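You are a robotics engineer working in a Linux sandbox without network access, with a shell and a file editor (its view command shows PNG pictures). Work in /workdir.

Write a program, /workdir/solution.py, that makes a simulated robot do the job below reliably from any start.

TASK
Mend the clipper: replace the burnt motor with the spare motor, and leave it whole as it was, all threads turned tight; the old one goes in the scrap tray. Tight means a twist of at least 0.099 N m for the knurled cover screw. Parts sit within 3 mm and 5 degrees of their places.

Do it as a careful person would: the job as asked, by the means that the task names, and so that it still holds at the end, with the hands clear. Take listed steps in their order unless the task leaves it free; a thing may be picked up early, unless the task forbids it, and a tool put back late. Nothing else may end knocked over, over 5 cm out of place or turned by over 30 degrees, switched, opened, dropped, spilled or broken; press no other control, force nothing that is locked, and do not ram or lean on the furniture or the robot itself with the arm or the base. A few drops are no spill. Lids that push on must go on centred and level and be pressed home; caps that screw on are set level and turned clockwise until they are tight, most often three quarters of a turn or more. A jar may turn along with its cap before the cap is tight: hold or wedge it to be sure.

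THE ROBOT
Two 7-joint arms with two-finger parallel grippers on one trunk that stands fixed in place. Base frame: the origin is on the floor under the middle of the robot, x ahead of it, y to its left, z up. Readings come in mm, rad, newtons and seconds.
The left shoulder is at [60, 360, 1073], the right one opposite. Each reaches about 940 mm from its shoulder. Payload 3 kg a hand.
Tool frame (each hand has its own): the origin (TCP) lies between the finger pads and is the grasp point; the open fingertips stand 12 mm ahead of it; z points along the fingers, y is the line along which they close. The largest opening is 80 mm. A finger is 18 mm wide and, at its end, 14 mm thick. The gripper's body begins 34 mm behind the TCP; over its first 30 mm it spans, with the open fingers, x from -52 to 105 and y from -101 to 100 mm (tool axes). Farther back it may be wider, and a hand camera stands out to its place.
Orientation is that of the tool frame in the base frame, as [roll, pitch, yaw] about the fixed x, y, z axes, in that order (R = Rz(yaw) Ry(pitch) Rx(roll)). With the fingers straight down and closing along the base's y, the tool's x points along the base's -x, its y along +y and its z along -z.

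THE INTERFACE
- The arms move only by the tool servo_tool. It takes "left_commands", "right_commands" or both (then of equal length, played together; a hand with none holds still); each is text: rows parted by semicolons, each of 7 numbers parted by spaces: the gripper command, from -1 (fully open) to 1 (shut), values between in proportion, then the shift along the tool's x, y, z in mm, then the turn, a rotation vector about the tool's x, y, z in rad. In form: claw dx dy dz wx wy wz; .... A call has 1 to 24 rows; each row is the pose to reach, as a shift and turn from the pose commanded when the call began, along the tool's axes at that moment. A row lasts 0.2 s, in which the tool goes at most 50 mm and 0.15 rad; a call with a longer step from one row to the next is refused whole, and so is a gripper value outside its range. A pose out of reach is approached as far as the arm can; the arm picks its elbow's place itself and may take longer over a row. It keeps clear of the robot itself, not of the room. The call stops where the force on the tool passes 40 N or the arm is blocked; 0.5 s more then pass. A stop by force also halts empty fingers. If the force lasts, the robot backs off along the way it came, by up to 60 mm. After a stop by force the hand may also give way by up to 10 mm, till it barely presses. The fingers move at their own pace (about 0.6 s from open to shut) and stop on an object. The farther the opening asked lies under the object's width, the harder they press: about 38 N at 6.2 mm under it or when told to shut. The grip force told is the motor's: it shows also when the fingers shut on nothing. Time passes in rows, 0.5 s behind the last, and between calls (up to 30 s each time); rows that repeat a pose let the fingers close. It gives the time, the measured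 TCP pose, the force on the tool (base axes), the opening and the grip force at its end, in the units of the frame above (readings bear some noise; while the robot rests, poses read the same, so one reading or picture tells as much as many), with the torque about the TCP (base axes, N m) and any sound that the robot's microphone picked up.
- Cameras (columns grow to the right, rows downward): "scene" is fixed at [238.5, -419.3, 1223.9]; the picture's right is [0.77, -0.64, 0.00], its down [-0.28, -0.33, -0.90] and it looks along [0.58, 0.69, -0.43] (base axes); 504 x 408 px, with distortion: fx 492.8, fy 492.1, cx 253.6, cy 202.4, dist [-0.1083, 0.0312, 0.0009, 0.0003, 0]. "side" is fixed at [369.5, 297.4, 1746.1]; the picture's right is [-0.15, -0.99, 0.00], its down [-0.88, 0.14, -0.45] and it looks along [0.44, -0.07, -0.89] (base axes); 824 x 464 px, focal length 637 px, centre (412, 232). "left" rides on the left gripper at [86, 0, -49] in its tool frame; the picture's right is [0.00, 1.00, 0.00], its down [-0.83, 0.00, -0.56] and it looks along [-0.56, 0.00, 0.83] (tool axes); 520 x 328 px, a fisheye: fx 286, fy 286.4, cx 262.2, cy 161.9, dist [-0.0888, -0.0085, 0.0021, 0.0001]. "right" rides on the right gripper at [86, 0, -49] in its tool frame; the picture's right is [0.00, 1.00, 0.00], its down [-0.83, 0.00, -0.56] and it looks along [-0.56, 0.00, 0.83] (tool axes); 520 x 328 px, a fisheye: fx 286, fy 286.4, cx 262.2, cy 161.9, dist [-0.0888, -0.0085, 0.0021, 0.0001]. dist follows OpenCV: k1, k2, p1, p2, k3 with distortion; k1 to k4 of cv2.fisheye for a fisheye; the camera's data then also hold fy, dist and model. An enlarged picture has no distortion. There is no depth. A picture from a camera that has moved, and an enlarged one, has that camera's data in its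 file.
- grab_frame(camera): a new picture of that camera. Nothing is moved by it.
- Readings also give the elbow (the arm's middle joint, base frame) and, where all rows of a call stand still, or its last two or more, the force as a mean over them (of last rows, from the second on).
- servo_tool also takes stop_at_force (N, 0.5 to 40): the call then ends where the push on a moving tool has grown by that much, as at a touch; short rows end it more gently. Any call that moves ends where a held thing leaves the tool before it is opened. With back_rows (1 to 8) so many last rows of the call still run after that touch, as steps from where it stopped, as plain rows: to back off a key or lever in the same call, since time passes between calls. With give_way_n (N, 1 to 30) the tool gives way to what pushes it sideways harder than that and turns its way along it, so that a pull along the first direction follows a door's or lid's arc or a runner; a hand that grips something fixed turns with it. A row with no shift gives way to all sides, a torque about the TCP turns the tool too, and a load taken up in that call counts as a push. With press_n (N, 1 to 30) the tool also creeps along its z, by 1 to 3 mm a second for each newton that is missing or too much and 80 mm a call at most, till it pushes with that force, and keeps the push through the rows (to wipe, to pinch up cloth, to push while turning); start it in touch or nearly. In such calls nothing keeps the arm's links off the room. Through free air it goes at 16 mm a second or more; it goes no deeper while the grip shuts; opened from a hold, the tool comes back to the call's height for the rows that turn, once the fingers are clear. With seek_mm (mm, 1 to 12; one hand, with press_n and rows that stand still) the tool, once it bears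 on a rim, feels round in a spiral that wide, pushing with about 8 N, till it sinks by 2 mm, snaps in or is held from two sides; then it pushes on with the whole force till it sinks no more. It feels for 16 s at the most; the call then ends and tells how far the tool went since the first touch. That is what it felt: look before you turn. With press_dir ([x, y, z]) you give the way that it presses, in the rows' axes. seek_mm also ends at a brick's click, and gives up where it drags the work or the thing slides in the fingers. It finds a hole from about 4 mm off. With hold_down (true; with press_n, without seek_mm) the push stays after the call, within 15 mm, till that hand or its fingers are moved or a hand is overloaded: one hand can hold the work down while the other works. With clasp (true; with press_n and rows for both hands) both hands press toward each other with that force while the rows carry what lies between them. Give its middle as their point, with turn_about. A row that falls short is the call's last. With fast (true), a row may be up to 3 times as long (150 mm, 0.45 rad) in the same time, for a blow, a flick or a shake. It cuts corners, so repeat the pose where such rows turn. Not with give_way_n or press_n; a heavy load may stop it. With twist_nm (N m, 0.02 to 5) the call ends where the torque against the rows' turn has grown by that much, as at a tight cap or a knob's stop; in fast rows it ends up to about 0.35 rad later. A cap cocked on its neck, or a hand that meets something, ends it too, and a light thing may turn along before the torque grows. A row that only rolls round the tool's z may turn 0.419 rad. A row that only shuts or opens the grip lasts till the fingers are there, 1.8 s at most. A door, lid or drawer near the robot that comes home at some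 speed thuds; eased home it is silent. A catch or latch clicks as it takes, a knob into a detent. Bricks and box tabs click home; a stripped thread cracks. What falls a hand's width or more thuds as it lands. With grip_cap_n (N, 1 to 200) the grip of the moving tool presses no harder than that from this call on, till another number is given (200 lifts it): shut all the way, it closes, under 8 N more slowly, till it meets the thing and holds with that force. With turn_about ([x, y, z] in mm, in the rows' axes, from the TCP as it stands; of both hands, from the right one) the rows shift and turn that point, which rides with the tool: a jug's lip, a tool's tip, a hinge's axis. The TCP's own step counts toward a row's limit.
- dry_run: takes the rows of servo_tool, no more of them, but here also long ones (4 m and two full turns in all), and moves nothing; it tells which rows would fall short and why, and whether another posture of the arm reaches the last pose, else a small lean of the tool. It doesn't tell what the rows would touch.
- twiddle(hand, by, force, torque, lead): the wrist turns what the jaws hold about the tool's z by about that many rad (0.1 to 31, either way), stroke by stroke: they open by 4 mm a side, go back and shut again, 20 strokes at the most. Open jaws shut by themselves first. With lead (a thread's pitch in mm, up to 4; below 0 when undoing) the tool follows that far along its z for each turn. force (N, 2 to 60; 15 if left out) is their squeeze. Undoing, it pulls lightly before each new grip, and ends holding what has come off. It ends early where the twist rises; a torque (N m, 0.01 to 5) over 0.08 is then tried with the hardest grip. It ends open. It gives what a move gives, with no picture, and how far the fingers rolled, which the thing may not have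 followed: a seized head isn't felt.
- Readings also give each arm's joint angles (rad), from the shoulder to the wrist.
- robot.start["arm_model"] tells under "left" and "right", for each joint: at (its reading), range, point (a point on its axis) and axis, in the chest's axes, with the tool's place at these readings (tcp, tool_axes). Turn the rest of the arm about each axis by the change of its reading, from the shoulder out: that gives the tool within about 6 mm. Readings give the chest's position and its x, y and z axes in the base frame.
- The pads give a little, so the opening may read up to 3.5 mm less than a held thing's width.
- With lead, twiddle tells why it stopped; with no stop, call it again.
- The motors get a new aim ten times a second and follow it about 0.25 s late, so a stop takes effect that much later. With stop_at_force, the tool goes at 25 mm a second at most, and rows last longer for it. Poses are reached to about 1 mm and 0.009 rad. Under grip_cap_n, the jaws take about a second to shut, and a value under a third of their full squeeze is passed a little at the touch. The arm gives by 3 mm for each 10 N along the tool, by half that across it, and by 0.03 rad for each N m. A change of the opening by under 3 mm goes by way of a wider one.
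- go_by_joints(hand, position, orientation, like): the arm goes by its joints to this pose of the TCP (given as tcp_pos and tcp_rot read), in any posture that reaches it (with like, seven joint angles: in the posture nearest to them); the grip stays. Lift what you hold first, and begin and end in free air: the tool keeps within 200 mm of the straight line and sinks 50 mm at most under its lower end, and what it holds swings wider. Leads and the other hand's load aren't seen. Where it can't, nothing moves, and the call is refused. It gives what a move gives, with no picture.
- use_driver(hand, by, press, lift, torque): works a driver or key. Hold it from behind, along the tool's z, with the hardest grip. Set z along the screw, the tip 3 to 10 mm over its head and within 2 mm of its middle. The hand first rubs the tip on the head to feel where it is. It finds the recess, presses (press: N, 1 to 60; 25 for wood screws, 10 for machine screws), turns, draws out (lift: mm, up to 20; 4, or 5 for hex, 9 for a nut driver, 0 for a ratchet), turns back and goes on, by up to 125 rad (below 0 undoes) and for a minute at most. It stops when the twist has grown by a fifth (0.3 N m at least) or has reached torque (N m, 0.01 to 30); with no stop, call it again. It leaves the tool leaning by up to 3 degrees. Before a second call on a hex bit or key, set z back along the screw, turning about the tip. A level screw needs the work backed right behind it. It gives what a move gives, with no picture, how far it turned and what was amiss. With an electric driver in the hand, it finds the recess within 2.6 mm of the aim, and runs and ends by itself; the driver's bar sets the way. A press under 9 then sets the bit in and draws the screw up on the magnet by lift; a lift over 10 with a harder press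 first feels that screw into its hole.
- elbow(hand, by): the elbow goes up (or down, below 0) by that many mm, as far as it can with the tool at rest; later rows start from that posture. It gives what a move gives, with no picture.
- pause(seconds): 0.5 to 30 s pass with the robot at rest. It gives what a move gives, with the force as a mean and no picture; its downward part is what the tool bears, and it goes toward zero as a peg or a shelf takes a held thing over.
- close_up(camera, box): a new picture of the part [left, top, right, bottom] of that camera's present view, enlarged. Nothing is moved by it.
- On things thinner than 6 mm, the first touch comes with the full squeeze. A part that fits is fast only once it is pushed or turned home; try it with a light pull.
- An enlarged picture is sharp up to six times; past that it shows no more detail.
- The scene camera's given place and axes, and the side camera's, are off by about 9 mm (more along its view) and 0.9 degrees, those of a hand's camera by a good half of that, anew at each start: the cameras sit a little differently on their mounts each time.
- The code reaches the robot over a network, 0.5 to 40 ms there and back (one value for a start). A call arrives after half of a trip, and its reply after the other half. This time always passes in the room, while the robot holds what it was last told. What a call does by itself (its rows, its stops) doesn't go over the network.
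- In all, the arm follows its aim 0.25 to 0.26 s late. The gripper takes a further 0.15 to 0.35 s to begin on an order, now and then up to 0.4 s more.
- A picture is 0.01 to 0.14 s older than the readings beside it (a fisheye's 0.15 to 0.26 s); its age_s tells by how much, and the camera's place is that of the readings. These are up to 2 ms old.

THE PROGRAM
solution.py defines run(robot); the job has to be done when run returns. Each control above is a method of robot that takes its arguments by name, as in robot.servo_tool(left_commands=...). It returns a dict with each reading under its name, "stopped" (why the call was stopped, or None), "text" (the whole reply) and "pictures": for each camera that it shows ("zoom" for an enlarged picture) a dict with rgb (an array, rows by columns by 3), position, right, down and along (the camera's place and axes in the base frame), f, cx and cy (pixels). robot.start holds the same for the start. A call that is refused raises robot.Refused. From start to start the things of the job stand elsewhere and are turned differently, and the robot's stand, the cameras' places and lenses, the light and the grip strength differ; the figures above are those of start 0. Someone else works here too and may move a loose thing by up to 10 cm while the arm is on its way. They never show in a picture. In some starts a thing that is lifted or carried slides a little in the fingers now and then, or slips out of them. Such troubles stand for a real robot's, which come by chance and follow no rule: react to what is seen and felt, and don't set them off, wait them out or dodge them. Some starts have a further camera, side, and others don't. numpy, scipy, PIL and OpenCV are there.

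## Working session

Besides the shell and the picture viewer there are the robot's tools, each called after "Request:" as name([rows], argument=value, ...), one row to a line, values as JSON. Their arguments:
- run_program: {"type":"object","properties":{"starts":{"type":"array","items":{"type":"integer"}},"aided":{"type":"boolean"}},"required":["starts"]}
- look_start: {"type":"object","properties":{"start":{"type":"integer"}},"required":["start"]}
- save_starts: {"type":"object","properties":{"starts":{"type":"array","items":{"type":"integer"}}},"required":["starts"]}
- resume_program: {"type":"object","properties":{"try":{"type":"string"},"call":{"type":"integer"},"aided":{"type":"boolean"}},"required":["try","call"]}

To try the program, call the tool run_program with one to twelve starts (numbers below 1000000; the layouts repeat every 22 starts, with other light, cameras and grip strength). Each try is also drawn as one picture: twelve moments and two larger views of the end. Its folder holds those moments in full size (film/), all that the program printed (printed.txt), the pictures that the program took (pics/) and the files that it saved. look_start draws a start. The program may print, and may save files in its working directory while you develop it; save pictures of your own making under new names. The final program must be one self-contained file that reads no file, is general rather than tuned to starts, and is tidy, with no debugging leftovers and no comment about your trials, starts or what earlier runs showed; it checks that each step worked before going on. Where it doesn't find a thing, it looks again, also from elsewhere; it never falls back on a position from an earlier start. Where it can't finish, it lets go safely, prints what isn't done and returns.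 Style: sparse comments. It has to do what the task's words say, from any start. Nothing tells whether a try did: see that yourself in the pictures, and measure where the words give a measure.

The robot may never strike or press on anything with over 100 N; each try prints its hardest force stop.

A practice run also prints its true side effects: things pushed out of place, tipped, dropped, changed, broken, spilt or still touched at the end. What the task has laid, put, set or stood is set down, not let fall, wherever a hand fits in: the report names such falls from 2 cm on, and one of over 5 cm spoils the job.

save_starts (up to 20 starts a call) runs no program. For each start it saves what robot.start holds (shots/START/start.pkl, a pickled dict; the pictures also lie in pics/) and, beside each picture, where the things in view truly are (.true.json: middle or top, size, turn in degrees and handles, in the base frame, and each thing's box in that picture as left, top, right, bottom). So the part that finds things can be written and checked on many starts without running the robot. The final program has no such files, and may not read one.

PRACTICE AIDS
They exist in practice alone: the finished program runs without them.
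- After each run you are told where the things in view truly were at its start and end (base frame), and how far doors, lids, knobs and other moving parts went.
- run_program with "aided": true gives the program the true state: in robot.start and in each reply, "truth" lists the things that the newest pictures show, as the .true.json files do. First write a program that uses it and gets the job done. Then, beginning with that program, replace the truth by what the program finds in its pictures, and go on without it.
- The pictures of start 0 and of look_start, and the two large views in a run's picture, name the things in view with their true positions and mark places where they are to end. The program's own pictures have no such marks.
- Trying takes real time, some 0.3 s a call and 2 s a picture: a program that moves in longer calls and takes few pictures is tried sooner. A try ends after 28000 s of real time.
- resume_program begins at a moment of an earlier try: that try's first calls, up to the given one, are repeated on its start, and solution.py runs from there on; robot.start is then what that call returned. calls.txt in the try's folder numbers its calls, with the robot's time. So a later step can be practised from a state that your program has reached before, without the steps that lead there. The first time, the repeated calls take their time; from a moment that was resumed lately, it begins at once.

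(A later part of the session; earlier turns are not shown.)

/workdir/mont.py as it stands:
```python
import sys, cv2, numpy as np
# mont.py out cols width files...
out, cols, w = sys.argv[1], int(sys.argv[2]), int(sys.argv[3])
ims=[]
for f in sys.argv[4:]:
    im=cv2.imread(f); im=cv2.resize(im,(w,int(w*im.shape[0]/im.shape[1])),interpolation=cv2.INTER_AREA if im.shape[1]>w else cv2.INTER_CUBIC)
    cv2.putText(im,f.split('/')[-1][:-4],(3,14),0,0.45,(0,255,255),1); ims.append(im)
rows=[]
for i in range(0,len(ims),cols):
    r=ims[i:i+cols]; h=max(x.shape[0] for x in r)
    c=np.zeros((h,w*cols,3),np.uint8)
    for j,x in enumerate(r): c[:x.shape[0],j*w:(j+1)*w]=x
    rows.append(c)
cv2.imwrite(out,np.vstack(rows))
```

Request:
run_program(starts=[206,20,17,4], aided=true)

```text
start 206: the program ran to its end; ended at 757 s after 384 calls; force stops 0; side effects: none; picture: runs/049_start206/film.png
truly, at the start (base frame, mm): spare motor middle [847.0, -69.0, 752.0], turned -131.0 degrees; clipper cover middle [790.0, 120.0, 778.0], turned -90.0 degrees; knurled cover screw middle [790.0, 134.0, 790.0], turned -90.0 degrees; scrap tray top [707.0, -67.0, 746.0], turned -85.0 degrees; scrap tray middle [707.0, -67.0, 753.0], turned -85.0 degrees; hair clipper body middle [790.0, 105.0, 768.0], turned -90.0 degrees; leaflet middle [940.0, 344.0, 875.0], turned -91.0 degrees
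truly, at the end (base frame, mm): spare motor middle [847.0, -69.0, 752.0], turned -131.0 degrees; drive yoke middle [790.0, 72.0, 766.0], turned -90.0 degrees; clipper cover middle [685.0, 74.0, 757.0], turned -96.0 degrees; motor clamp middle [790.0, 105.0, 770.0], turned -90.0 degrees; knurled cover screw middle [799.0, 280.0, 758.0], turned 74.0 degrees; burnt motor middle [789.0, 96.0, 764.0], turned -90.0 degrees; scrap tray top [707.0, -67.0, 746.0], turned -85.0 degrees
[313] cover: the hand does not get to its place
[314] cover: the hand does not get to its place
[315] cover: the hand does not get to its place
[316] cover: the hand does not get to its place
[317] cover: the hand does not get to its place
[318] cover: the hand does not get to its place
[319] cover: the hand does not get to its place
[320] cover: the hand does not get to its place
[321] cover: the hand does not get to its place
[322] cover: the hand does not get to its place
[365] cover: the hand does not get to its place
[366] cover: the hand does not get to its place
[367] cover: the hand does not get to its place
[368] cover: the hand does not get to its place
[369] cover: the hand does not get to its place
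[370] cover: the hand does not get to its place
[371] cover: the hand does not get to its place
[372] cover: the hand does not get to its place
[373] cover: the hand does not get to its place
[374] cover: the hand does not get to its place
[375] cover: the hand does not get to its place
[376] cover: the hand does not get to its place
[377] cover: the hand does not get to its place
[377] put on the cover: the cover could not be put in its place
[384] Not done: put on the cover

start 20: the program ran to its end; ended at 602 s after 297 calls; force stops 0; side effects: none; picture: runs/049_start20/film.png
truly, at the start (base frame, mm): spare motor middle [732.0, -46.0, 752.0], turned 158.0 degrees; clipper cover middle [790.0, 170.0, 778.0], turned -90.0 degrees; knurled cover screw middle [790.0, 184.0, 790.0], turned -90.0 degrees; scrap tray top [814.0, -146.0, 746.0], turned -175.0 degrees; scrap tray middle [814.0, -146.0, 753.0], turned -175.0 degrees
truly, at the end (base frame, mm): spare motor middle [732.0, -46.0, 752.0], turned 158.0 degrees; drive yoke middle [790.0, 122.0, 766.0], turned -90.0 degrees; clipper cover middle [695.0, 48.0, 757.0], turned 68.0 degrees; motor clamp middle [790.0, 155.0, 770.0], turned -90.0 degrees; knurled cover screw middle [800.0, 330.0, 758.0], turned 8.0 degrees; burnt motor middle [790.0, 146.0, 764.0], turned -89.0 degrees; scrap tray top [814.0, -146.0, 746.0], turned -175.0 degrees
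[266] cover: the hand does not get to its place
[267] cover: the hand does not get to its place
[268] cover: the hand does not get to its place
[269] cover: the hand does not get to its place
[270] cover: the hand does not get to its place
[271] cover: the hand does not get to its place
[272] cover: the hand does not get to its place
[273] cover: the hand does not get to its place
[274] cover: the hand does not get to its place
[275] cover: the hand does not get to its place
[276] cover: the hand does not get to its place
[277] cover: the hand does not get to its place
[278] cover: the hand does not get to its place
[279] cover: the hand does not get to its place
[280] cover: the hand does not get to its place
[281] cover: the hand does not get to its place
[282] cover: the hand does not get to its place
[283] cover: the hand does not get to its place
[284] cover: the hand does not get to its place
[285] cover: the hand does not get to its place
[286] cover: the hand does not get to its place
[287] cover: the hand does not get to its place
[288] cover: the hand does not get to its place
[289] cover: the hand does not get to its place
[290] cover: the hand does not get to its place
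[290] put on the cover: the cover could not be put in its place
[297] Not done: put on the cover

start 17: the program ran to its end; ended at 769 s after 346 calls; force stops 0; side effects: none; picture: runs/049_start17/film.png
truly, at the start (base frame, mm): spare motor middle [730.0, 33.0, 752.0], turned 174.0 degrees; clipper cover middle [840.0, 220.0, 778.0], turned -90.0 degrees; knurled cover screw middle [840.0, 234.0, 790.0], turned -90.0 degrees; scrap tray top [854.0, -3.0, 746.0], turned -162.0 degrees; hair clipper body middle [840.0, 205.0, 768.0], turned -90.0 degrees; scrap tray middle [854.0, -3.0, 753.0], turned -162.0 degrees
truly, at the end (base frame, mm): spare motor middle [730.0, 33.0, 752.0], turned 174.0 degrees; drive yoke middle [839.0, 172.0, 766.0], turned -90.0 degrees; clipper cover middle [806.0, -6.0, 778.0], turned -178.0 degrees; motor clamp middle [840.0, 204.0, 770.0], turned -90.0 degrees; knurled cover screw middle [850.0, 380.0, 758.0], turned 38.0 degrees; burnt motor middle [839.0, 196.0, 764.0], turned -90.0 degrees; scrap tray top [854.0, -3.0, 746.0], turned -162.0 degrees
[201] harness: it slipped from the fingers
[336] put on the cover: no way to carry the cover was found
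[346] Not done: put on the cover

start 4: the program ran to its end; ended at 1124 s after 436 calls; force stops 0; side effects: none; picture: runs/049_start4/film.png
truly, at the start (base frame, mm): spare motor middle [782.0, 45.0, 752.0], turned 5.0 degrees; clipper cover middle [690.0, 120.0, 778.0], turned -90.0 degrees; knurled cover screw middle [690.0, 134.0, 790.0], turned -90.0 degrees; scrap tray top [644.0, -102.0, 746.0], turned -26.0 degrees; scrap tray middle [644.0, -102.0, 753.0], turned -26.0 degrees; hair clipper body middle [690.0, 105.0, 768.0], turned -90.0 degrees; leaflet middle [839.0, 402.0, 875.0], turned -89.0 degrees
truly, at the end (base frame, mm): spare motor middle [782.0, 45.0, 752.0], turned 5.0 degrees; drive yoke middle [689.0, 72.0, 766.0], turned -90.0 degrees; clipper cover middle [636.0, -214.0, 757.0], turned -30.0 degrees; motor clamp middle [690.0, 105.0, 770.0], turned -90.0 degrees; knurled cover screw middle [700.0, 279.0, 758.0], turned 118.0 degrees; burnt motor middle [689.0, 96.0, 764.0], turned -90.0 degrees; scrap tray top [644.0, -102.0, 746.0], turned -26.0 degrees; leaflet middle [839.0, 402.0, 875.0], turned -89.0 degrees
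[181] harness: it slipped from the fingers
[310] cover: the hand does not get to its place
[311] cover: the hand does not get to its place
[312] cover: the hand does not get to its place
[313] cover: the hand does not get to its place
[314] cover: the hand does not get to its place
[315] cover: the hand does not get to its place
[316] cover: the hand does not get to its place
[317] cover: the hand does not get to its place
[318] cover: the hand does not get to its place
[319] cover: the hand does not get to its place
[320] cover: the hand does not get to its place
[321] cover: the hand does not get to its place
[322] cover: the hand does not get to its place
[323] cover: the hand does not get to its place
[324] cover: the hand does not get to its place
[325] cover: the hand does not get to its place
[326] cover: the hand does not get to its place
[327] cover: the hand does not get to its place
[328] cover: the hand does not get to its place
[329] cover: the hand does not get to its place
[330] cover: the hand does not get to its place
[435] put on the cover: the cover was not found
[436] Not done: put on the cover
```

```bash
cd /workdir && ./lg 049 20 140 272 260 | cut -c1-330 | grep -v "see \|cal " | head -90
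```

```text
[140 259] load 0.22
[141 260] put cover mat tcp [695. 370.21 758.8]
[144 268] ! left [694.9 369.9 757.9] w 45.3 touch 
[154 282] refit True [789.7 154.92 741.95] -89.8 true [790.0, 156.0, 768.0] -90.0 tilt 0 [151, 154]
[154 282] plan cover 3: left grasp [0. 0. 17.] lean 0 yaw -90 goal [695.01 369.69 741.95] -90 spare 157 hand 24
[154 282] pick left cover
[164 293] holds w 45.3 grip 45.4 at [694.6 369.2 758.3]
[165 294] pass_cover
[168 305] j right [0.1 0.99 0.01 1.35 1.64 1.49 -0.76] servo_tool
[169 306] j right [0.11 0.98 0.01 1.36 1.65 1.48 -0.77] servo_tool
[170 310] j right [0.21 1.03 0.04 1.26 1.7 1.38 -0.74] servo_tool
[171 312] j right [0.21 1.03 0.04 1.26 1.7 1.38 -0.74] servo_tool
[171 312] jaws right 0 left [719.3 -0.6 909.8] w 45.3 F [0.7 -0.2 -0.7] j [-0.5 1.35 1.12 1.54 0.78 0.75 -0.66] right [761.6 0.8 909.6] w 45.3 F [0.1 0.4 -0.1] j [0.21 1.03 0.04 1.26 1.7 1.38 -0.74]
[173 314] jaws left 70 left [719.3 -0.6 909.8] w 70.2 F [0. -1.4 0.1] j [-0.5 1.35 1.12 1.54 0.78 0.75 -0.66] right [761.6 0.8 909.5] w 45.3 F [0.1 0.9 0.] j [0.21 1.03 0.04 1.26 1.7 1.38 -0.74]
[176 322] passed to right w 45.3 grasp [42.51 0.2 17.78]
[176 322] HARNESS holder right
[176 322] plan cover 51: right grasp [42.51 0.2 17.78] lean 0 yaw 90 goal [665. 70. 779.2] 90 spare 26 hand 18
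[180 330] hunt cover
[192 355] spots [658.43 47.48 783.58] [658.43 83.48 783.58] [670.43 53.48 756.58] true [663.0, 68.0, 756.0] 91.0 tilt 179 [188, 192]
[202 383] plan cover 46: left grasp [0. 0. 8.] lean 0 yaw 90 goal [695. 310. 779.2] -90 spare 157 hand 35
[202 383] pick left cover
[212 421] holds w 45.7 grip 45.4 at [663.1 67.8 763.6]
[220 438] hunt cover
[232 459] HARNESS done
[232 459] hunt cover
[242 483] plan cover 38: left grasp [0. 0. 8.] lean 0 yaw -89 goal [695.61 311.49 771.2] 91 spare 155 hand 28
[242 483] pick left cover
[252 503] holds w 45.5 grip 45.6 at [695.4 312.4 763.3]
[253 504] pass_cover
[259 522] jaws right 0 left [719.7 -0.6 912.8] w 45.5 F [-0.6 -0.4 0.1] j [-0.58 1.54 1.29 1.57 0.42 0.64 -0.48] right [678.3 -8.8 912.2] w 45.3 F [0.7 0.1 0.2] j [2.47 -1.48 -1.88 1.76 0.56 0.59 -0.6]
[261 523] jaws left 70 left [719.7 -0.6 912.7] w 70.5 F [-0.1 -0.2 -0.3] j [-0.58 1.55 1.29 1.57 0.42 0.65 -0.48] right [678.2 -8.9 912.1] w 45.3 F [-0.3 0. 0.1] j [2.47 -1.48 -1.88 1.76 0.56 0.59 -0.6]
[265 537] j right [2.86 -1.48 -1.59 1.26 -1.42 1.49 0.98] servo_tool
[265 537] ? right hand out of reach, approached as far as the arm can: row 14 (row 14: joint 1 at its end (1 is at the shoulder); short by 3.0 mm and 0.105 rad)
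[265 537] passed to right w 45.3 grasp [41.91 0.51 15.63]
[265 537] plan cover none
[265 537] plan cover 18: right grasp [41.91 0.51 15.63] lean 0 yaw 90 goal [695. 100. 741.95] -90 spare 33 hand 23
[265 537] put cover between tcp [695.63 58.1 757.58]
[266 539] j right [2.86 -1.48 -1.59 1.27 -1.42 1.49 0.96] servo_tool
[266 539] ? right hand out of reach, approached as far as the arm can: row 3 (row 3: joint 1 at its end (1 is at the shoulder); short by 10.0 mm and 0.105 rad)
[266 539] PRINT cover: the hand does not get to its place
[266 539] plan cover none
[266 539] plan cover 20: right grasp [41.91 0.51 15.63] lean 0 yaw 90 goal [695. 130. 741.95] -90 spare 16 hand 14
[266 539] put cover between tcp [695.63 88.1 757.58]
[267 541] j right [2.86 -1.48 -1.59 1.26 -1.42 1.49 0.94] servo_tool
[267 541] ? right hand out of reach, approached as far as the arm can: row 3 (row 3: joint 1 at its end (1 is at the shoulder); short by 11.0 mm and 0.122 rad)
[267 541] PRINT cover: the hand does not get to its place
[267 541] plan cover none
[267 541] plan cover 25: right grasp [41.91 0.51 15.63] lean 0 yaw 90 goal [665. 70. 741.95] -90 spare 74 hand 23
[267 541] put cover between tcp [665.63 28.1 757.58]
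[268 544] j right [2.85 -1.59 -1.6 1.34 -1.55 1.49 0.26] servo_tool
[268 544] ? right hand out of reach, approached as far as the arm can: row 9 (row 9: joint 1 at its end (1 is at the shoulder); short by 11.0 mm and 0.14 rad)
[268 544] PRINT cover: the hand does not get to its place
[268 544] plan cover none
[268 544] plan cover 31: right grasp [41.91 0.51 15.63] lean 0 yaw 90 goal [680. 160. 741.95] -90 spare 10 hand 9
[268 544] put cover between tcp [680.63 118.1 757.58]
[269 546] j right [2.85 -1.59 -1.6 1.34 -1.55 1.49 0.26] servo_tool
[269 546] ? right hand out of reach, approached as far as the arm can: row 3 (row 3: joint 1 at its end (1 is at the shoulder); short by 21.0 mm and 0.122 rad)
[269 546] PRINT cover: the hand does not get to its place
[269 546] plan cover none
[269 546] plan cover 33: right grasp [41.91 0.51 15.63] lean 0 yaw 90 goal [695. 100. 741.95] -90 spare 33 hand 23
[269 546] put cover between tcp [695.63 58.1 757.58]
[270 548] j right [2.85 -1.61 -1.57 1.34 -1.58 1.51 0.25] servo_tool
[270 548] ? right hand out of reach, approached as far as the arm can: row 3 (row 3: joint 1 at its end (1 is at the shoulder); short by 12.0 mm and 0.122 rad)
[270 548] PRINT cover: the hand does not get to its place
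[270 548] plan cover none
[270 548] plan cover 35: right grasp [41.91 0.51 15.63] lean 0 yaw 90 goal [695. 130. 741.95] -90 spare 16 hand 14
[270 548] put cover between tcp [695.63 88.1 757.58]
[271 551] j right [2.85 -1.61 -1.57 1.34 -1.58 1.51 0.25] servo_tool
[271 551] ? right hand out of reach, approached as far as the arm can: row 3 (row 3: joint 1 at its end (1 is at the shoulder); short by 17.0 mm and 0.122 rad)
[271 551] PRINT cover: the hand does not get to its place
[271 551] plan cover none
[271 551] plan cover 40: right grasp [41.91 0.51 15.63] lean 0 yaw 90 goal [665. 70. 741.95] -90 spare 74 hand 23
[271 551] put cover between tcp [665.63 28.1 757.58]
[272 553] j right [2.85 -1.62 -1.59 1.35 -1.59 1.5 0.13] servo_tool
[272 553] ? right hand out of reach, approached as far as the arm can: row 4 (row 4: joint 1 at its end (1 is at the shoulder); short by 11.0 mm and 0.14 rad)
[272 553] PRINT cover: the hand does not get to its place
[272 553] plan cover none
[272 553] plan cover 46: right grasp [41.91 0.51 15.63] lean 0 yaw 90 goal [680. 160. 741.95] -90 spare 10 hand 9
[272 553] put cover between tcp [680.63 118.1 757.58]
```

```bash
cd /workdir && ./lg 049 17 160 205 300 | grep -v "cal " | head -50; ls runs/049_start*/pics/*scene.png
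```

```text
[161 282] load 0.36
[162 283] put cover mat tcp [740. 415.4 759.9]
[165 291] ! left [740.6 415.5 759.5] w 45.2 touch 
[169 295] see recheck cover 0.71 at [740.19 414.3 756.78] yaw -89.6 tilt 0.0 true [740.0, 416.0, 757.0] -90.0 tilt 0 pic 169
[175 305] see refit_clipper clipper 0.68 at [840.73 218.41 768.34] yaw -90.0 tilt 0.0 true [840.0, 205.0, 768.0] -90.0 tilt 0 pic 172
[175 305] refit True [838.98 203.92 742.16] -90.4 true [840.0, 205.0, 768.0] -90.0 tilt 0 [172, 175]
[175 305] plan cover 3: left grasp [0. 0. 17.] lean 0 yaw -90 goal [740.19 414.3 742.16] -90 spare 110 hand 24
[175 305] pick left cover
[178 308] see recheck cover 0.73 at [739.83 414.29 756.78] yaw -89.6 tilt 0.0 true [740.0, 416.0, 757.0] -90.0 tilt 0 pic 178
[182 314] holds w 45.5 grip 49.1 at [740. 414.3 759.6]
[183 315] pass_cover
[184 318] ! left [748. 291.1 833.4] w 0.0 the held thing left the tool; the commanded pose is now the measured one 
[185 320] hunt cover
[194 333] see identify cover 0.63 at [738.95 366.14 756.78] yaw -74.8 tilt 0.0 true [739.0, 367.0, 757.0] -75.0 tilt 0 pic 194
[194 333] spots [759.73 342.44 750.78] [741.73 366.44 750.78] [735.73 399.44 753.78] true [739.0, 367.0, 757.0] -75.0 tilt 0 [191, 194]
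[201 353] see identify cover 0.55 at [738.81 365.94 756.78] yaw -74.9 tilt 0.0 true [739.0, 367.0, 757.0] -75.0 tilt 0 pic 201
[201 353] see tumbled cover 0.58 at [738.52 365.3 745.26] yaw -74.8 tilt 178.7 true [739.0, 367.0, 757.0] -75.0 tilt 0 pic 201
[201 353] PRINT harness: it slipped from the fingers
[201 353] plan cover 2: left grasp [0. 0. 17.] lean 0 yaw -75 goal [738.81 365.94 742.16] -75 spare 114 hand 24
[201 353] pick left cover
[205 382] see recheck cover 0.73 at [739.37 366.15 756.78] yaw -74.5 tilt 0.0 true [739.0, 367.0, 757.0] -75.0 tilt 0 pic 205
runs/049_start17/pics/000_scene.png
runs/049_start17/pics/255_scene.png
runs/049_start17/pics/377_scene.png
runs/049_start20/pics/000_scene.png
runs/049_start20/pics/207_scene.png
runs/049_start20/pics/303_scene.png
runs/049_start206/pics/000_scene.png
runs/049_start206/pics/231_scene.png
runs/049_start206/pics/323_scene.png
runs/049_start4/pics/000_scene.png
runs/049_start4/pics/235_scene.png
runs/049_start4/pics/347_scene.png
```

```bash
cd /workdir && ./lg 049 17 205 340 330 | grep -v "cal \|   j \| j right\| j left" | cut -c1-260 | head -70
```

```text
[205 382] see recheck cover 0.73 at [739.37 366.15 756.78] yaw -74.5 tilt 0.0 true [739.0, 367.0, 757.0] -75.0 tilt 0 pic 205
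[209 388] holds w 45.1 grip 49.0 at [739.9 366.5 758.5]
[210 389] pass_cover
[216 406] jaws right 0 left [768.3 1.3 911.4] w 45.1 F [0.4 -0.2 -0.7] j [-0.34 1.34 0.98 1.27 0.84 0.91 -0.6] right [725.1 1.7 910.9] w 45.2 F [-0.3 0.4 1.4] j [0.29 0.92 -0.05 1.47 1.79 1.42 -0.83]
[218 408] jaws left 70 left [768.3 1.2 911.6] w 70.1 F [-0.4 1. -0.6] j [-0.34 1.34 0.98 1.27 0.84 0.91 -0.6] right [725.1 1.8 910.6] w 45.2 F [-0.4 0.7 0.] j [0.29 0.92 -0.05 1.47 1.79 1.42 -0.83]
[221 416] passed to right w 45.2 grasp [-43.4 0.5 17.17]
[221 416] HARNESS holder right
[221 416] plan cover 138: right grasp [-43.4 0.5 17.17] lean 0 yaw -30 goal [785. -110. 779.41] -30 spare 55 hand 32
[225 424] hunt cover
[237 452] see identify cover 0.65 at [782.25 -108.29 756.78] yaw 150.2 tilt 180.0 true [783.0, -108.0, 756.0] -30.0 tilt 179 pic 237
[237 452] spots [808.55 -134.91 759.78] [787.55 -110.91 765.78] [751.55 -83.91 783.78] true [783.0, -108.0, 756.0] -30.0 tilt 179 [233, 237]
[244 473] see identify cover 0.48 at [791.11 -113.69 756.78] yaw 150.1 tilt 180.0 true [783.0, -108.0, 756.0] -30.0 tilt 179 pic 244
[244 473] see tumbled cover 0.51 at [784.12 -108.37 763.5] yaw -30.1 tilt 147.1 true [783.0, -108.0, 756.0] -30.0 tilt 179 pic 244
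[250 502] see identify cover 0.69 at [782.39 -108.34 756.78] yaw 150.1 tilt 180.0 true [783.0, -108.0, 756.0] -30.0 tilt 179 pic 250
[250 502] plan cover 55: left grasp [0. 0. 8.] lean 30 yaw 90 goal [785. 520. 779.41] -90 spare 63 hand 20
[250 502] pick left cover
[253 515] see recheck cover 0.47 at [782.99 -107.46 756.78] yaw 149.9 tilt 180.0 true [783.0, -108.0, 756.0] -30.0 tilt 179 pic 253
[258 522] holds w 45.6 grip 48.9 at [783.2 -107.9 762.5]
[264 538] hunt cover
[273 552] see identify cover 0.63 at [817.3 520.21 756.78] yaw -89.6 tilt 180.0 true [817.0, 520.0, 756.0] 91.0 tilt 179 pic 273
[273 552] spots [814.03 504.01 783.78] [823.03 516.01 756.78] [814.03 534.01 783.78] true [817.0, 520.0, 756.0] 91.0 tilt 179 [270, 273]
[280 573] see identify cover 0.61 at [817.18 519.35 756.78] yaw 90.4 tilt 180.0 true [817.0, 520.0, 756.0] 91.0 tilt 179 pic 280
[280 573] see tumbled cover 0.71 at [816.94 519.46 755.81] yaw 90.4 tilt 178.1 true [817.0, 520.0, 756.0] 91.0 tilt 179 pic 280
[280 573] HARNESS done
[280 573] hunt cover
[289 607] see identify cover 0.61 at [817.44 520.18 756.78] yaw 90.4 tilt 180.0 true [817.0, 520.0, 756.0] 91.0 tilt 179 pic 289
[289 607] spots [812.12 512.5 783.78] [824.12 506.5 756.78] [812.12 542.5 783.78] true [817.0, 520.0, 756.0] 91.0 tilt 179 [286, 289]
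[296 626] see identify cover 0.64 at [817.33 519.2 756.78] yaw -89.4 tilt 180.0 true [817.0, 520.0, 756.0] 91.0 tilt 179 pic 296
[296 626] see tumbled cover 0.49 at [820.36 522.42 751.62] yaw 90.7 tilt 75.1 true [817.0, 520.0, 756.0] 91.0 tilt 179 pic 296
[302 655] see identify cover 0.62 at [817.39 519.79 756.78] yaw -89.6 tilt 180.0 true [817.0, 520.0, 756.0] 91.0 tilt 179 pic 302
[302 655] spots [811.33 489.2 780.78] [826.33 489.2 753.78] [811.33 519.2 783.78] true [817.0, 520.0, 756.0] 91.0 tilt 179 [299, 302]
[309 676] see identify cover 0.43 at [817.45 512.87 756.78] yaw 90.5 tilt 180.0 true [817.0, 520.0, 756.0] 91.0 tilt 179 pic 309
[309 676] see tumbled cover 0.51 at [821.02 519.82 755.32] yaw 91.0 tilt 138.8 true [817.0, 520.0, 756.0] 91.0 tilt 179 pic 309
[309 676] plan cover 43: left grasp [0. 0.39 5.03] lean 7 yaw -89 goal [817.33 519.2 771.41] -89 spare 45 hand 11
[309 676] pick left cover
[313 703] see recheck cover 0.63 at [816.73 519.53 756.78] yaw -90.0 tilt 180.0 true [817.0, 520.0, 756.0] 91.0 tilt 179 pic 313
[322 713] holds w 46.2 grip 48.9 at [816.6 519.6 766.4]
[323 714] pass_cover
[330 735] jaws right 0 left [769.3 0.7 913.1] w 46.2 F [-0.7 -0.6 2.9] j [-0.43 1.51 1.21 1.29 0.49 0.81 -0.46] right [726.7 -12.2 913.7] w 45.7 F [-0.9 -1. 0.3] j [2.54 -1.55 -1.85 1.55 0.41 0.67 -0.46]
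[332 736] jaws left 70 left [769.3 0.6 911.9] w 70.2 F [-0.3 0.6 0.4] j [-0.43 1.51 1.21 1.29 0.49 0.81 -0.46] right [726.8 -12.3 914.2] w 45.7 F [0.8 -0.3 0.7] j [2.54 -1.55 -1.85 1.55 0.41 0.67 -0.46]
[336 749] ? right hand out of reach, approached as far as the arm can: row 12 (row 12: joint 1 at its end (1 is at the shoulder); short by 2.0 mm and 0.087 rad)
[336 749] passed to right w 45.3 grasp [-42.45 0.46 17.53]
[336 749] plan cover none
[336 749] plan cover none
[336 749] PRINT put on the cover: no way to carry the cover was found
[338 756] ? right hand out of reach, approached as far as the arm can: row 1 (row 1: joint 1 at its end (1 is at the shoulder); short by 5.0 mm and 0.0 rad)
[339 758] ? right hand out of reach, approached as far as the arm can: row 6 (row 6: joint 1, 2 at its end (1 is at the shoulder); short by 3.0 mm and 0.0 rad)
[340 759] ? right hand out of reach, approached as far as the arm can: row 3 (row 3: joint 1, 2 at its end (1 is at the shoulder); short by 4.0 mm and 0.0 rad)
```

```bash
cd /workdir && ./lg 049 4 160 440 330 | grep -v "cal \|   j \| j right\| j left\|does not get\|out of reach\|put cover betw\|plan cover none\|right grasp .4" | cut -c1-240 | head -90; python3 mont.py /tmp/a.png 4 330 runs/049_start*/pics/[1-9]*scene.png
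```

```text
[162 289] holds w 45.1 grip 39.3 at [590.6 311.7 758.5]
[163 290] pass_cover
[164 293] ! left [598.3 234. 827.9] w 0.0 the held thing left the tool; the commanded pose is now the measured one 
[165 294] hunt cover
[174 307] see identify cover 0.57 at [591.66 291.75 756.64] yaw -84.5 tilt 0.0 true [592.0, 293.0, 757.0] -84.0 tilt 0 pic 174
[174 307] spots [598.24 269.83 750.64] [595.24 299.83 750.64] [583.24 326.83 759.64] true [592.0, 293.0, 757.0] -84.0 tilt 0 [171, 174]
[181 329] see identify cover 0.54 at [591.54 290.69 756.64] yaw -84.4 tilt 0.0 true [592.0, 293.0, 757.0] -84.0 tilt 0 pic 181
[181 329] see tumbled cover 0.44 at [592.03 290.74 745.88] yaw 96.2 tilt 179.2 true [592.0, 293.0, 757.0] -84.0 tilt 0 pic 181
[181 329] PRINT harness: it slipped from the fingers
[181 329] plan cover 2: left grasp [0. 0. 17.] lean 0 yaw -84 goal [591.54 290.69 742.01] -84 spare 253 hand 24
[181 329] pick left cover
[185 358] see recheck cover 0.72 at [592.02 292.45 756.64] yaw -84.2 tilt 0.0 true [592.0, 293.0, 757.0] -84.0 tilt 0 pic 185
[190 364] holds w 45.1 grip 40.5 at [592.6 292.5 759.]
[191 366] pass_cover
[197 384] jaws right 0 left [620.3 0.2 911.4] w 45.1 F [0.3 0.6 -1.6] j [-0.74 1.42 1.27 1.97 0.73 0.49 -0.76] right [661.7 0.8 911.5] w 45.2 F [0.1 -0.4 1.8] j [0.44 0.78 -0.21 1.74 1.89 1.52 -0.93]
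[199 385] jaws left 70 left [620.2 0.2 911.4] w 70.0 F [-0.8 -1.8 -0.9] j [-0.74 1.42 1.27 1.97 0.73 0.49 -0.76] right [661.6 0.8 910.7] w 45.2 F [0.1 0.3 0.4] j [0.44 0.78 -0.21 1.74 1.89 1.52 -0.94]
[203 400] passed to right w 45.2 grasp [41.51 0.19 17.74]
[203 400] HARNESS holder right
[207 408] hunt cover
[217 424] see identify cover 0.60 at [591.13 128.07 756.64] yaw -90.5 tilt 180.0 true [591.0, 128.0, 756.0] 90.0 tilt 179 pic 217
[217 424] spots [587.12 106.7 783.64] [596.12 118.7 756.64] [587.12 136.7 780.64] true [591.0, 128.0, 756.0] 90.0 tilt 179 [214, 217]
[224 444] see identify cover 0.58 at [590.45 128.5 756.64] yaw 90.2 tilt 180.0 true [591.0, 128.0, 756.0] 90.0 tilt 179 pic 224
[224 444] see tumbled cover 0.44 at [590.81 127.35 752.66] yaw 90.7 tilt 173.7 true [591.0, 128.0, 756.0] 90.0 tilt 179 pic 224
[224 444] plan cover 47: left grasp [0. 0. 8.] lean 0 yaw 90 goal [590. 250. 779.26] -90 spare 251 hand 35
[224 444] pick left cover
[228 473] see recheck cover 0.62 at [590.61 127.51 756.64] yaw 90.7 tilt 180.0 true [591.0, 128.0, 756.0] 90.0 tilt 179 pic 228
[233 480] holds w 45.6 grip 39.9 at [590.1 127.8 763.4]
[239 492] hunt cover
[248 505] see identify cover 0.62 at [589.6 247.62 756.64] yaw 90.0 tilt 180.0 true [590.0, 248.0, 756.0] -90.0 tilt 179 pic 248
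[248 505] spots [595.47 279.9 756.64] [595.47 225.9 759.64] [583.47 273.9 783.64] true [590.0, 248.0, 756.0] -90.0 tilt 179 [245, 248]
[255 526] see identify cover 0.45 at [589.39 260.53 756.64] yaw -90.0 tilt 180.0 true [590.0, 248.0, 756.0] -90.0 tilt 179 pic 255
[255 526] see tumbled cover 0.54 at [587.9 247.02 765.59] yaw -90.0 tilt 111.4 true [590.0, 248.0, 756.0] -90.0 tilt 179 pic 255
[261 559] see identify cover 0.56 at [588.98 247.6 756.64] yaw -90.1 tilt 180.0 true [590.0, 248.0, 756.0] -90.0 tilt 179 pic 261
[261 559] spots [596.9 268.02 753.59] [596.9 238.02 756.59] [584.9 217.02 774.59] true [590.0, 248.0, 756.0] -90.0 tilt 179 [258, 261]
[268 579] see identify cover 0.55 at [589.18 247.43 756.64] yaw -89.7 tilt 180.0 true [590.0, 248.0, 756.0] -90.0 tilt 179 pic 268
[268 579] see tumbled cover 0.57 at [587.55 247.16 766.35] yaw 90.0 tilt 112.5 true [590.0, 248.0, 756.0] -90.0 tilt 179 pic 268
[268 579] HARNESS done
[268 579] hunt cover
[277 611] see identify cover 0.61 at [589.48 247.77 756.64] yaw 90.1 tilt 180.0 true [590.0, 248.0, 756.0] -90.0 tilt 179 pic 277
[277 611] spots [585.74 227.44 783.64] [597.74 281.44 750.64] [582.74 275.44 783.64] true [590.0, 248.0, 756.0] -90.0 tilt 179 [274, 277]
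[284 630] see identify cover 0.59 at [589.29 247.52 756.64] yaw -89.8 tilt 180.0 true [590.0, 248.0, 756.0] -90.0 tilt 179 pic 284
[284 630] see tumbled cover 0.57 at [593.78 247.39 763.85] yaw -89.9 tilt 72.6 true [590.0, 248.0, 756.0] -90.0 tilt 179 pic 284
[284 630] plan cover 37: left grasp [0. 0. 8.] lean 0 yaw -90 goal [589.29 247.52 771.26] -90 spare 249 hand 27
[284 630] pick left cover
[288 659] see recheck cover 0.79 at [589.48 246.61 756.64] yaw -90.0 tilt 180.0 true [590.0, 248.0, 756.0] -90.0 tilt 179 pic 288
[294 666] holds w 45.5 grip 40.2 at [589.7 246.2 763.]
[295 667] pass_cover
[301 685] jaws right 0 left [618.9 0.6 912.5] w 45.5 F [-1.4 0.1 -1.2] j [-0.06 0.72 0.39 1.9 1.65 1.23 -1.06] right [659.9 -8.1 912.6] w 45.1 F [0.5 0.2 1.6] j [2.42 -1.52 -1.84 1.84 0.47 0.52 -0.57]
[303 686] jaws left 70 left [619. 0.6 912.5] w 69.7 F [0.7 0.3 0.6] j [-0.06 0.72 0.39 1.9 1.65 1.23 -1.06] right [659.8 -8.2 912.] w 45.1 F [-0.4 0.6 0.7] j [2.42 -1.52 -1.84 1.84 0.47 0.52 -0.57]
[306 695] passed to right w 45.1 grasp [41.02 -0.34 16.79]
[333 760] ! right [673.5 -235.2 761.1] w 45.1 touch 
[337 764] see recheck cover 0.78 at [636.23 -214.21 756.64] yaw -29.6 tilt 0.0 true [636.0, -214.0, 757.0] -30.0 tilt 0 pic 337
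[337 764] hunt cover
[344 777] see identify cover 0.52 at [636.47 -215.55 756.64] yaw -30.2 tilt 0.0 true [636.0, -214.0, 757.0] -30.0 tilt 0 pic 344
[344 777] spots [663.23 -235.21 750.64] [642.23 -217.21 762.64] [606.23 -205.21 765.64] true [636.0, -214.0, 757.0] -30.0 tilt 0 [341, 344]
[347 788] see identify cover 0.34 at [639.9 -217.66 756.64] yaw -30.2 tilt 0.0 true [636.0, -214.0, 757.0] -30.0 tilt 0 pic 347
[347 788] see tumbled cover 0.39 at [647.6 -224.98 739.66] yaw 149.7 tilt 69.7 true [636.0, -214.0, 757.0] -30.0 tilt 0 pic 347
[357 818] see identify cover 0.59 at [636.39 -215.43 756.64] yaw -30.1 tilt 0.0 true [636.0, -214.0, 757.0] -30.0 tilt 0 pic 357
[357 818] spots [655.91 -241.88 753.64] [643.91 -214.88 759.64] [625.91 -211.88 783.64] true [636.0, -214.0, 757.0] -30.0 tilt 0 [354, 357]
[360 828] see identify cover 0.35 at [647.83 -221.54 756.64] yaw 150.5 tilt 0.0 true [636.0, -214.0, 757.0] -30.0 tilt 0 pic 360
[360 828] see tumbled cover 0.55 at [647.19 -221.73 745.86] yaw -29.6 tilt 177.5 true [636.0, -214.0, 757.0] -30.0 tilt 0 pic 360
[367 853] see identify cover 0.35 at [689.48 97.14 756.64] yaw -89.8 tilt 180.0 true [636.0, -214.0, 757.0] -30.0 tilt 0 pic 367
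[367 853] spots [683.4 149.47 777.64] [659.4 128.47 771.64] [659.4 98.47 771.64] true [636.0, -214.0, 757.0] -30.0 tilt 0 [364, 367]
[374 875] see identify cover 0.26 at [692.99 131.16 756.64] yaw -93.6 tilt 180.0 true [636.0, -214.0, 757.0] -30.0 tilt 0 pic 374
[374 875] see tumbled cover 0.32 at [694.09 124.28 759.85] yaw 89.5 tilt 47.2 true [636.0, -214.0, 757.0] -30.0 tilt 0 pic 374
[383 914] spots [689.21 51.39 779.01] [695.21 75.39 797.01] [710.21 72.39 770.01] true [636.0, -214.0, 757.0] -30.0 tilt 0 [377, 380, 383]
[390 926] see identify cover 0.26 at [681.2 37.69 764.81] yaw 89.3 tilt 90.0 true [636.0, -214.0, 757.0] -30.0 tilt 0 pic 390
[390 926] spots [683.21 48.39 779.01] [659.21 66.39 773.01] [671.21 54.39 806.01] true [636.0, -214.0, 757.0] -30.0 tilt 0 [387, 390]
[397 948] see identify cover 0.22 at [688.54 51.46 756.64] yaw 89.9 tilt 180.0 true [636.0, -214.0, 757.0] -30.0 tilt 0 pic 397
[397 948] see tumbled cover 0.26 at [693.99 38.63 756.91] yaw 88.4 tilt 46.7 true [636.0, -214.0, 757.0] -30.0 tilt 0 pic 397
[403 988] see identify cover 0.33 at [689.5 83.72 756.64] yaw 90.2 tilt 0.0 true [636.0, -214.0, 757.0] -30.0 tilt 0 pic 403
[403 988] spots [683.21 45.39 779.01] [665.21 48.39 803.01] [665.21 69.39 770.01] true [636.0, -214.0, 757.0] -30.0 tilt 0 [400, 403]
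[410 1011] see identify cover 0.22 at [688.98 51.9 756.64] yaw 90.2 tilt 180.0 true [636.0, -214.0, 757.0] -30.0 tilt 0 pic 410
[410 1011] see tumbled cover 0.27 at [694.21 45.05 758.05] yaw 87.5 tilt 43.6 true [636.0, -214.0, 757.0] -30.0 tilt 0 pic 410
[416 1051] see identify cover 0.43 at [689.32 95.02 756.64] yaw 90.0 tilt 180.0 true [636.0, -214.0, 757.0] -30.0 tilt 0 pic 416
[416 1051] spots [680.21 42.39 779.01] [680.21 66.39 797.01] [707.21 57.39 779.01] true [636.0, -214.0, 757.0] -30.0 tilt 0 [413, 416]
[423 1073] see identify cover 0.24 at [689.64 52. 756.64] yaw -89.5 tilt 180.0 true [636.0, -214.0, 757.0] -30.0 tilt 0 pic 423
[423 1073] see tumbled cover 0.28 at [691.35 50.75 751.1] yaw 87.3 tilt 65.8 true [636.0, -214.0, 757.0] -30.0 tilt 0 pic 423
[435 1120] PRINT put on the cover: the cover was not found
[436 1124] PRINT Not done: put on the cover
[436 1124] end
```

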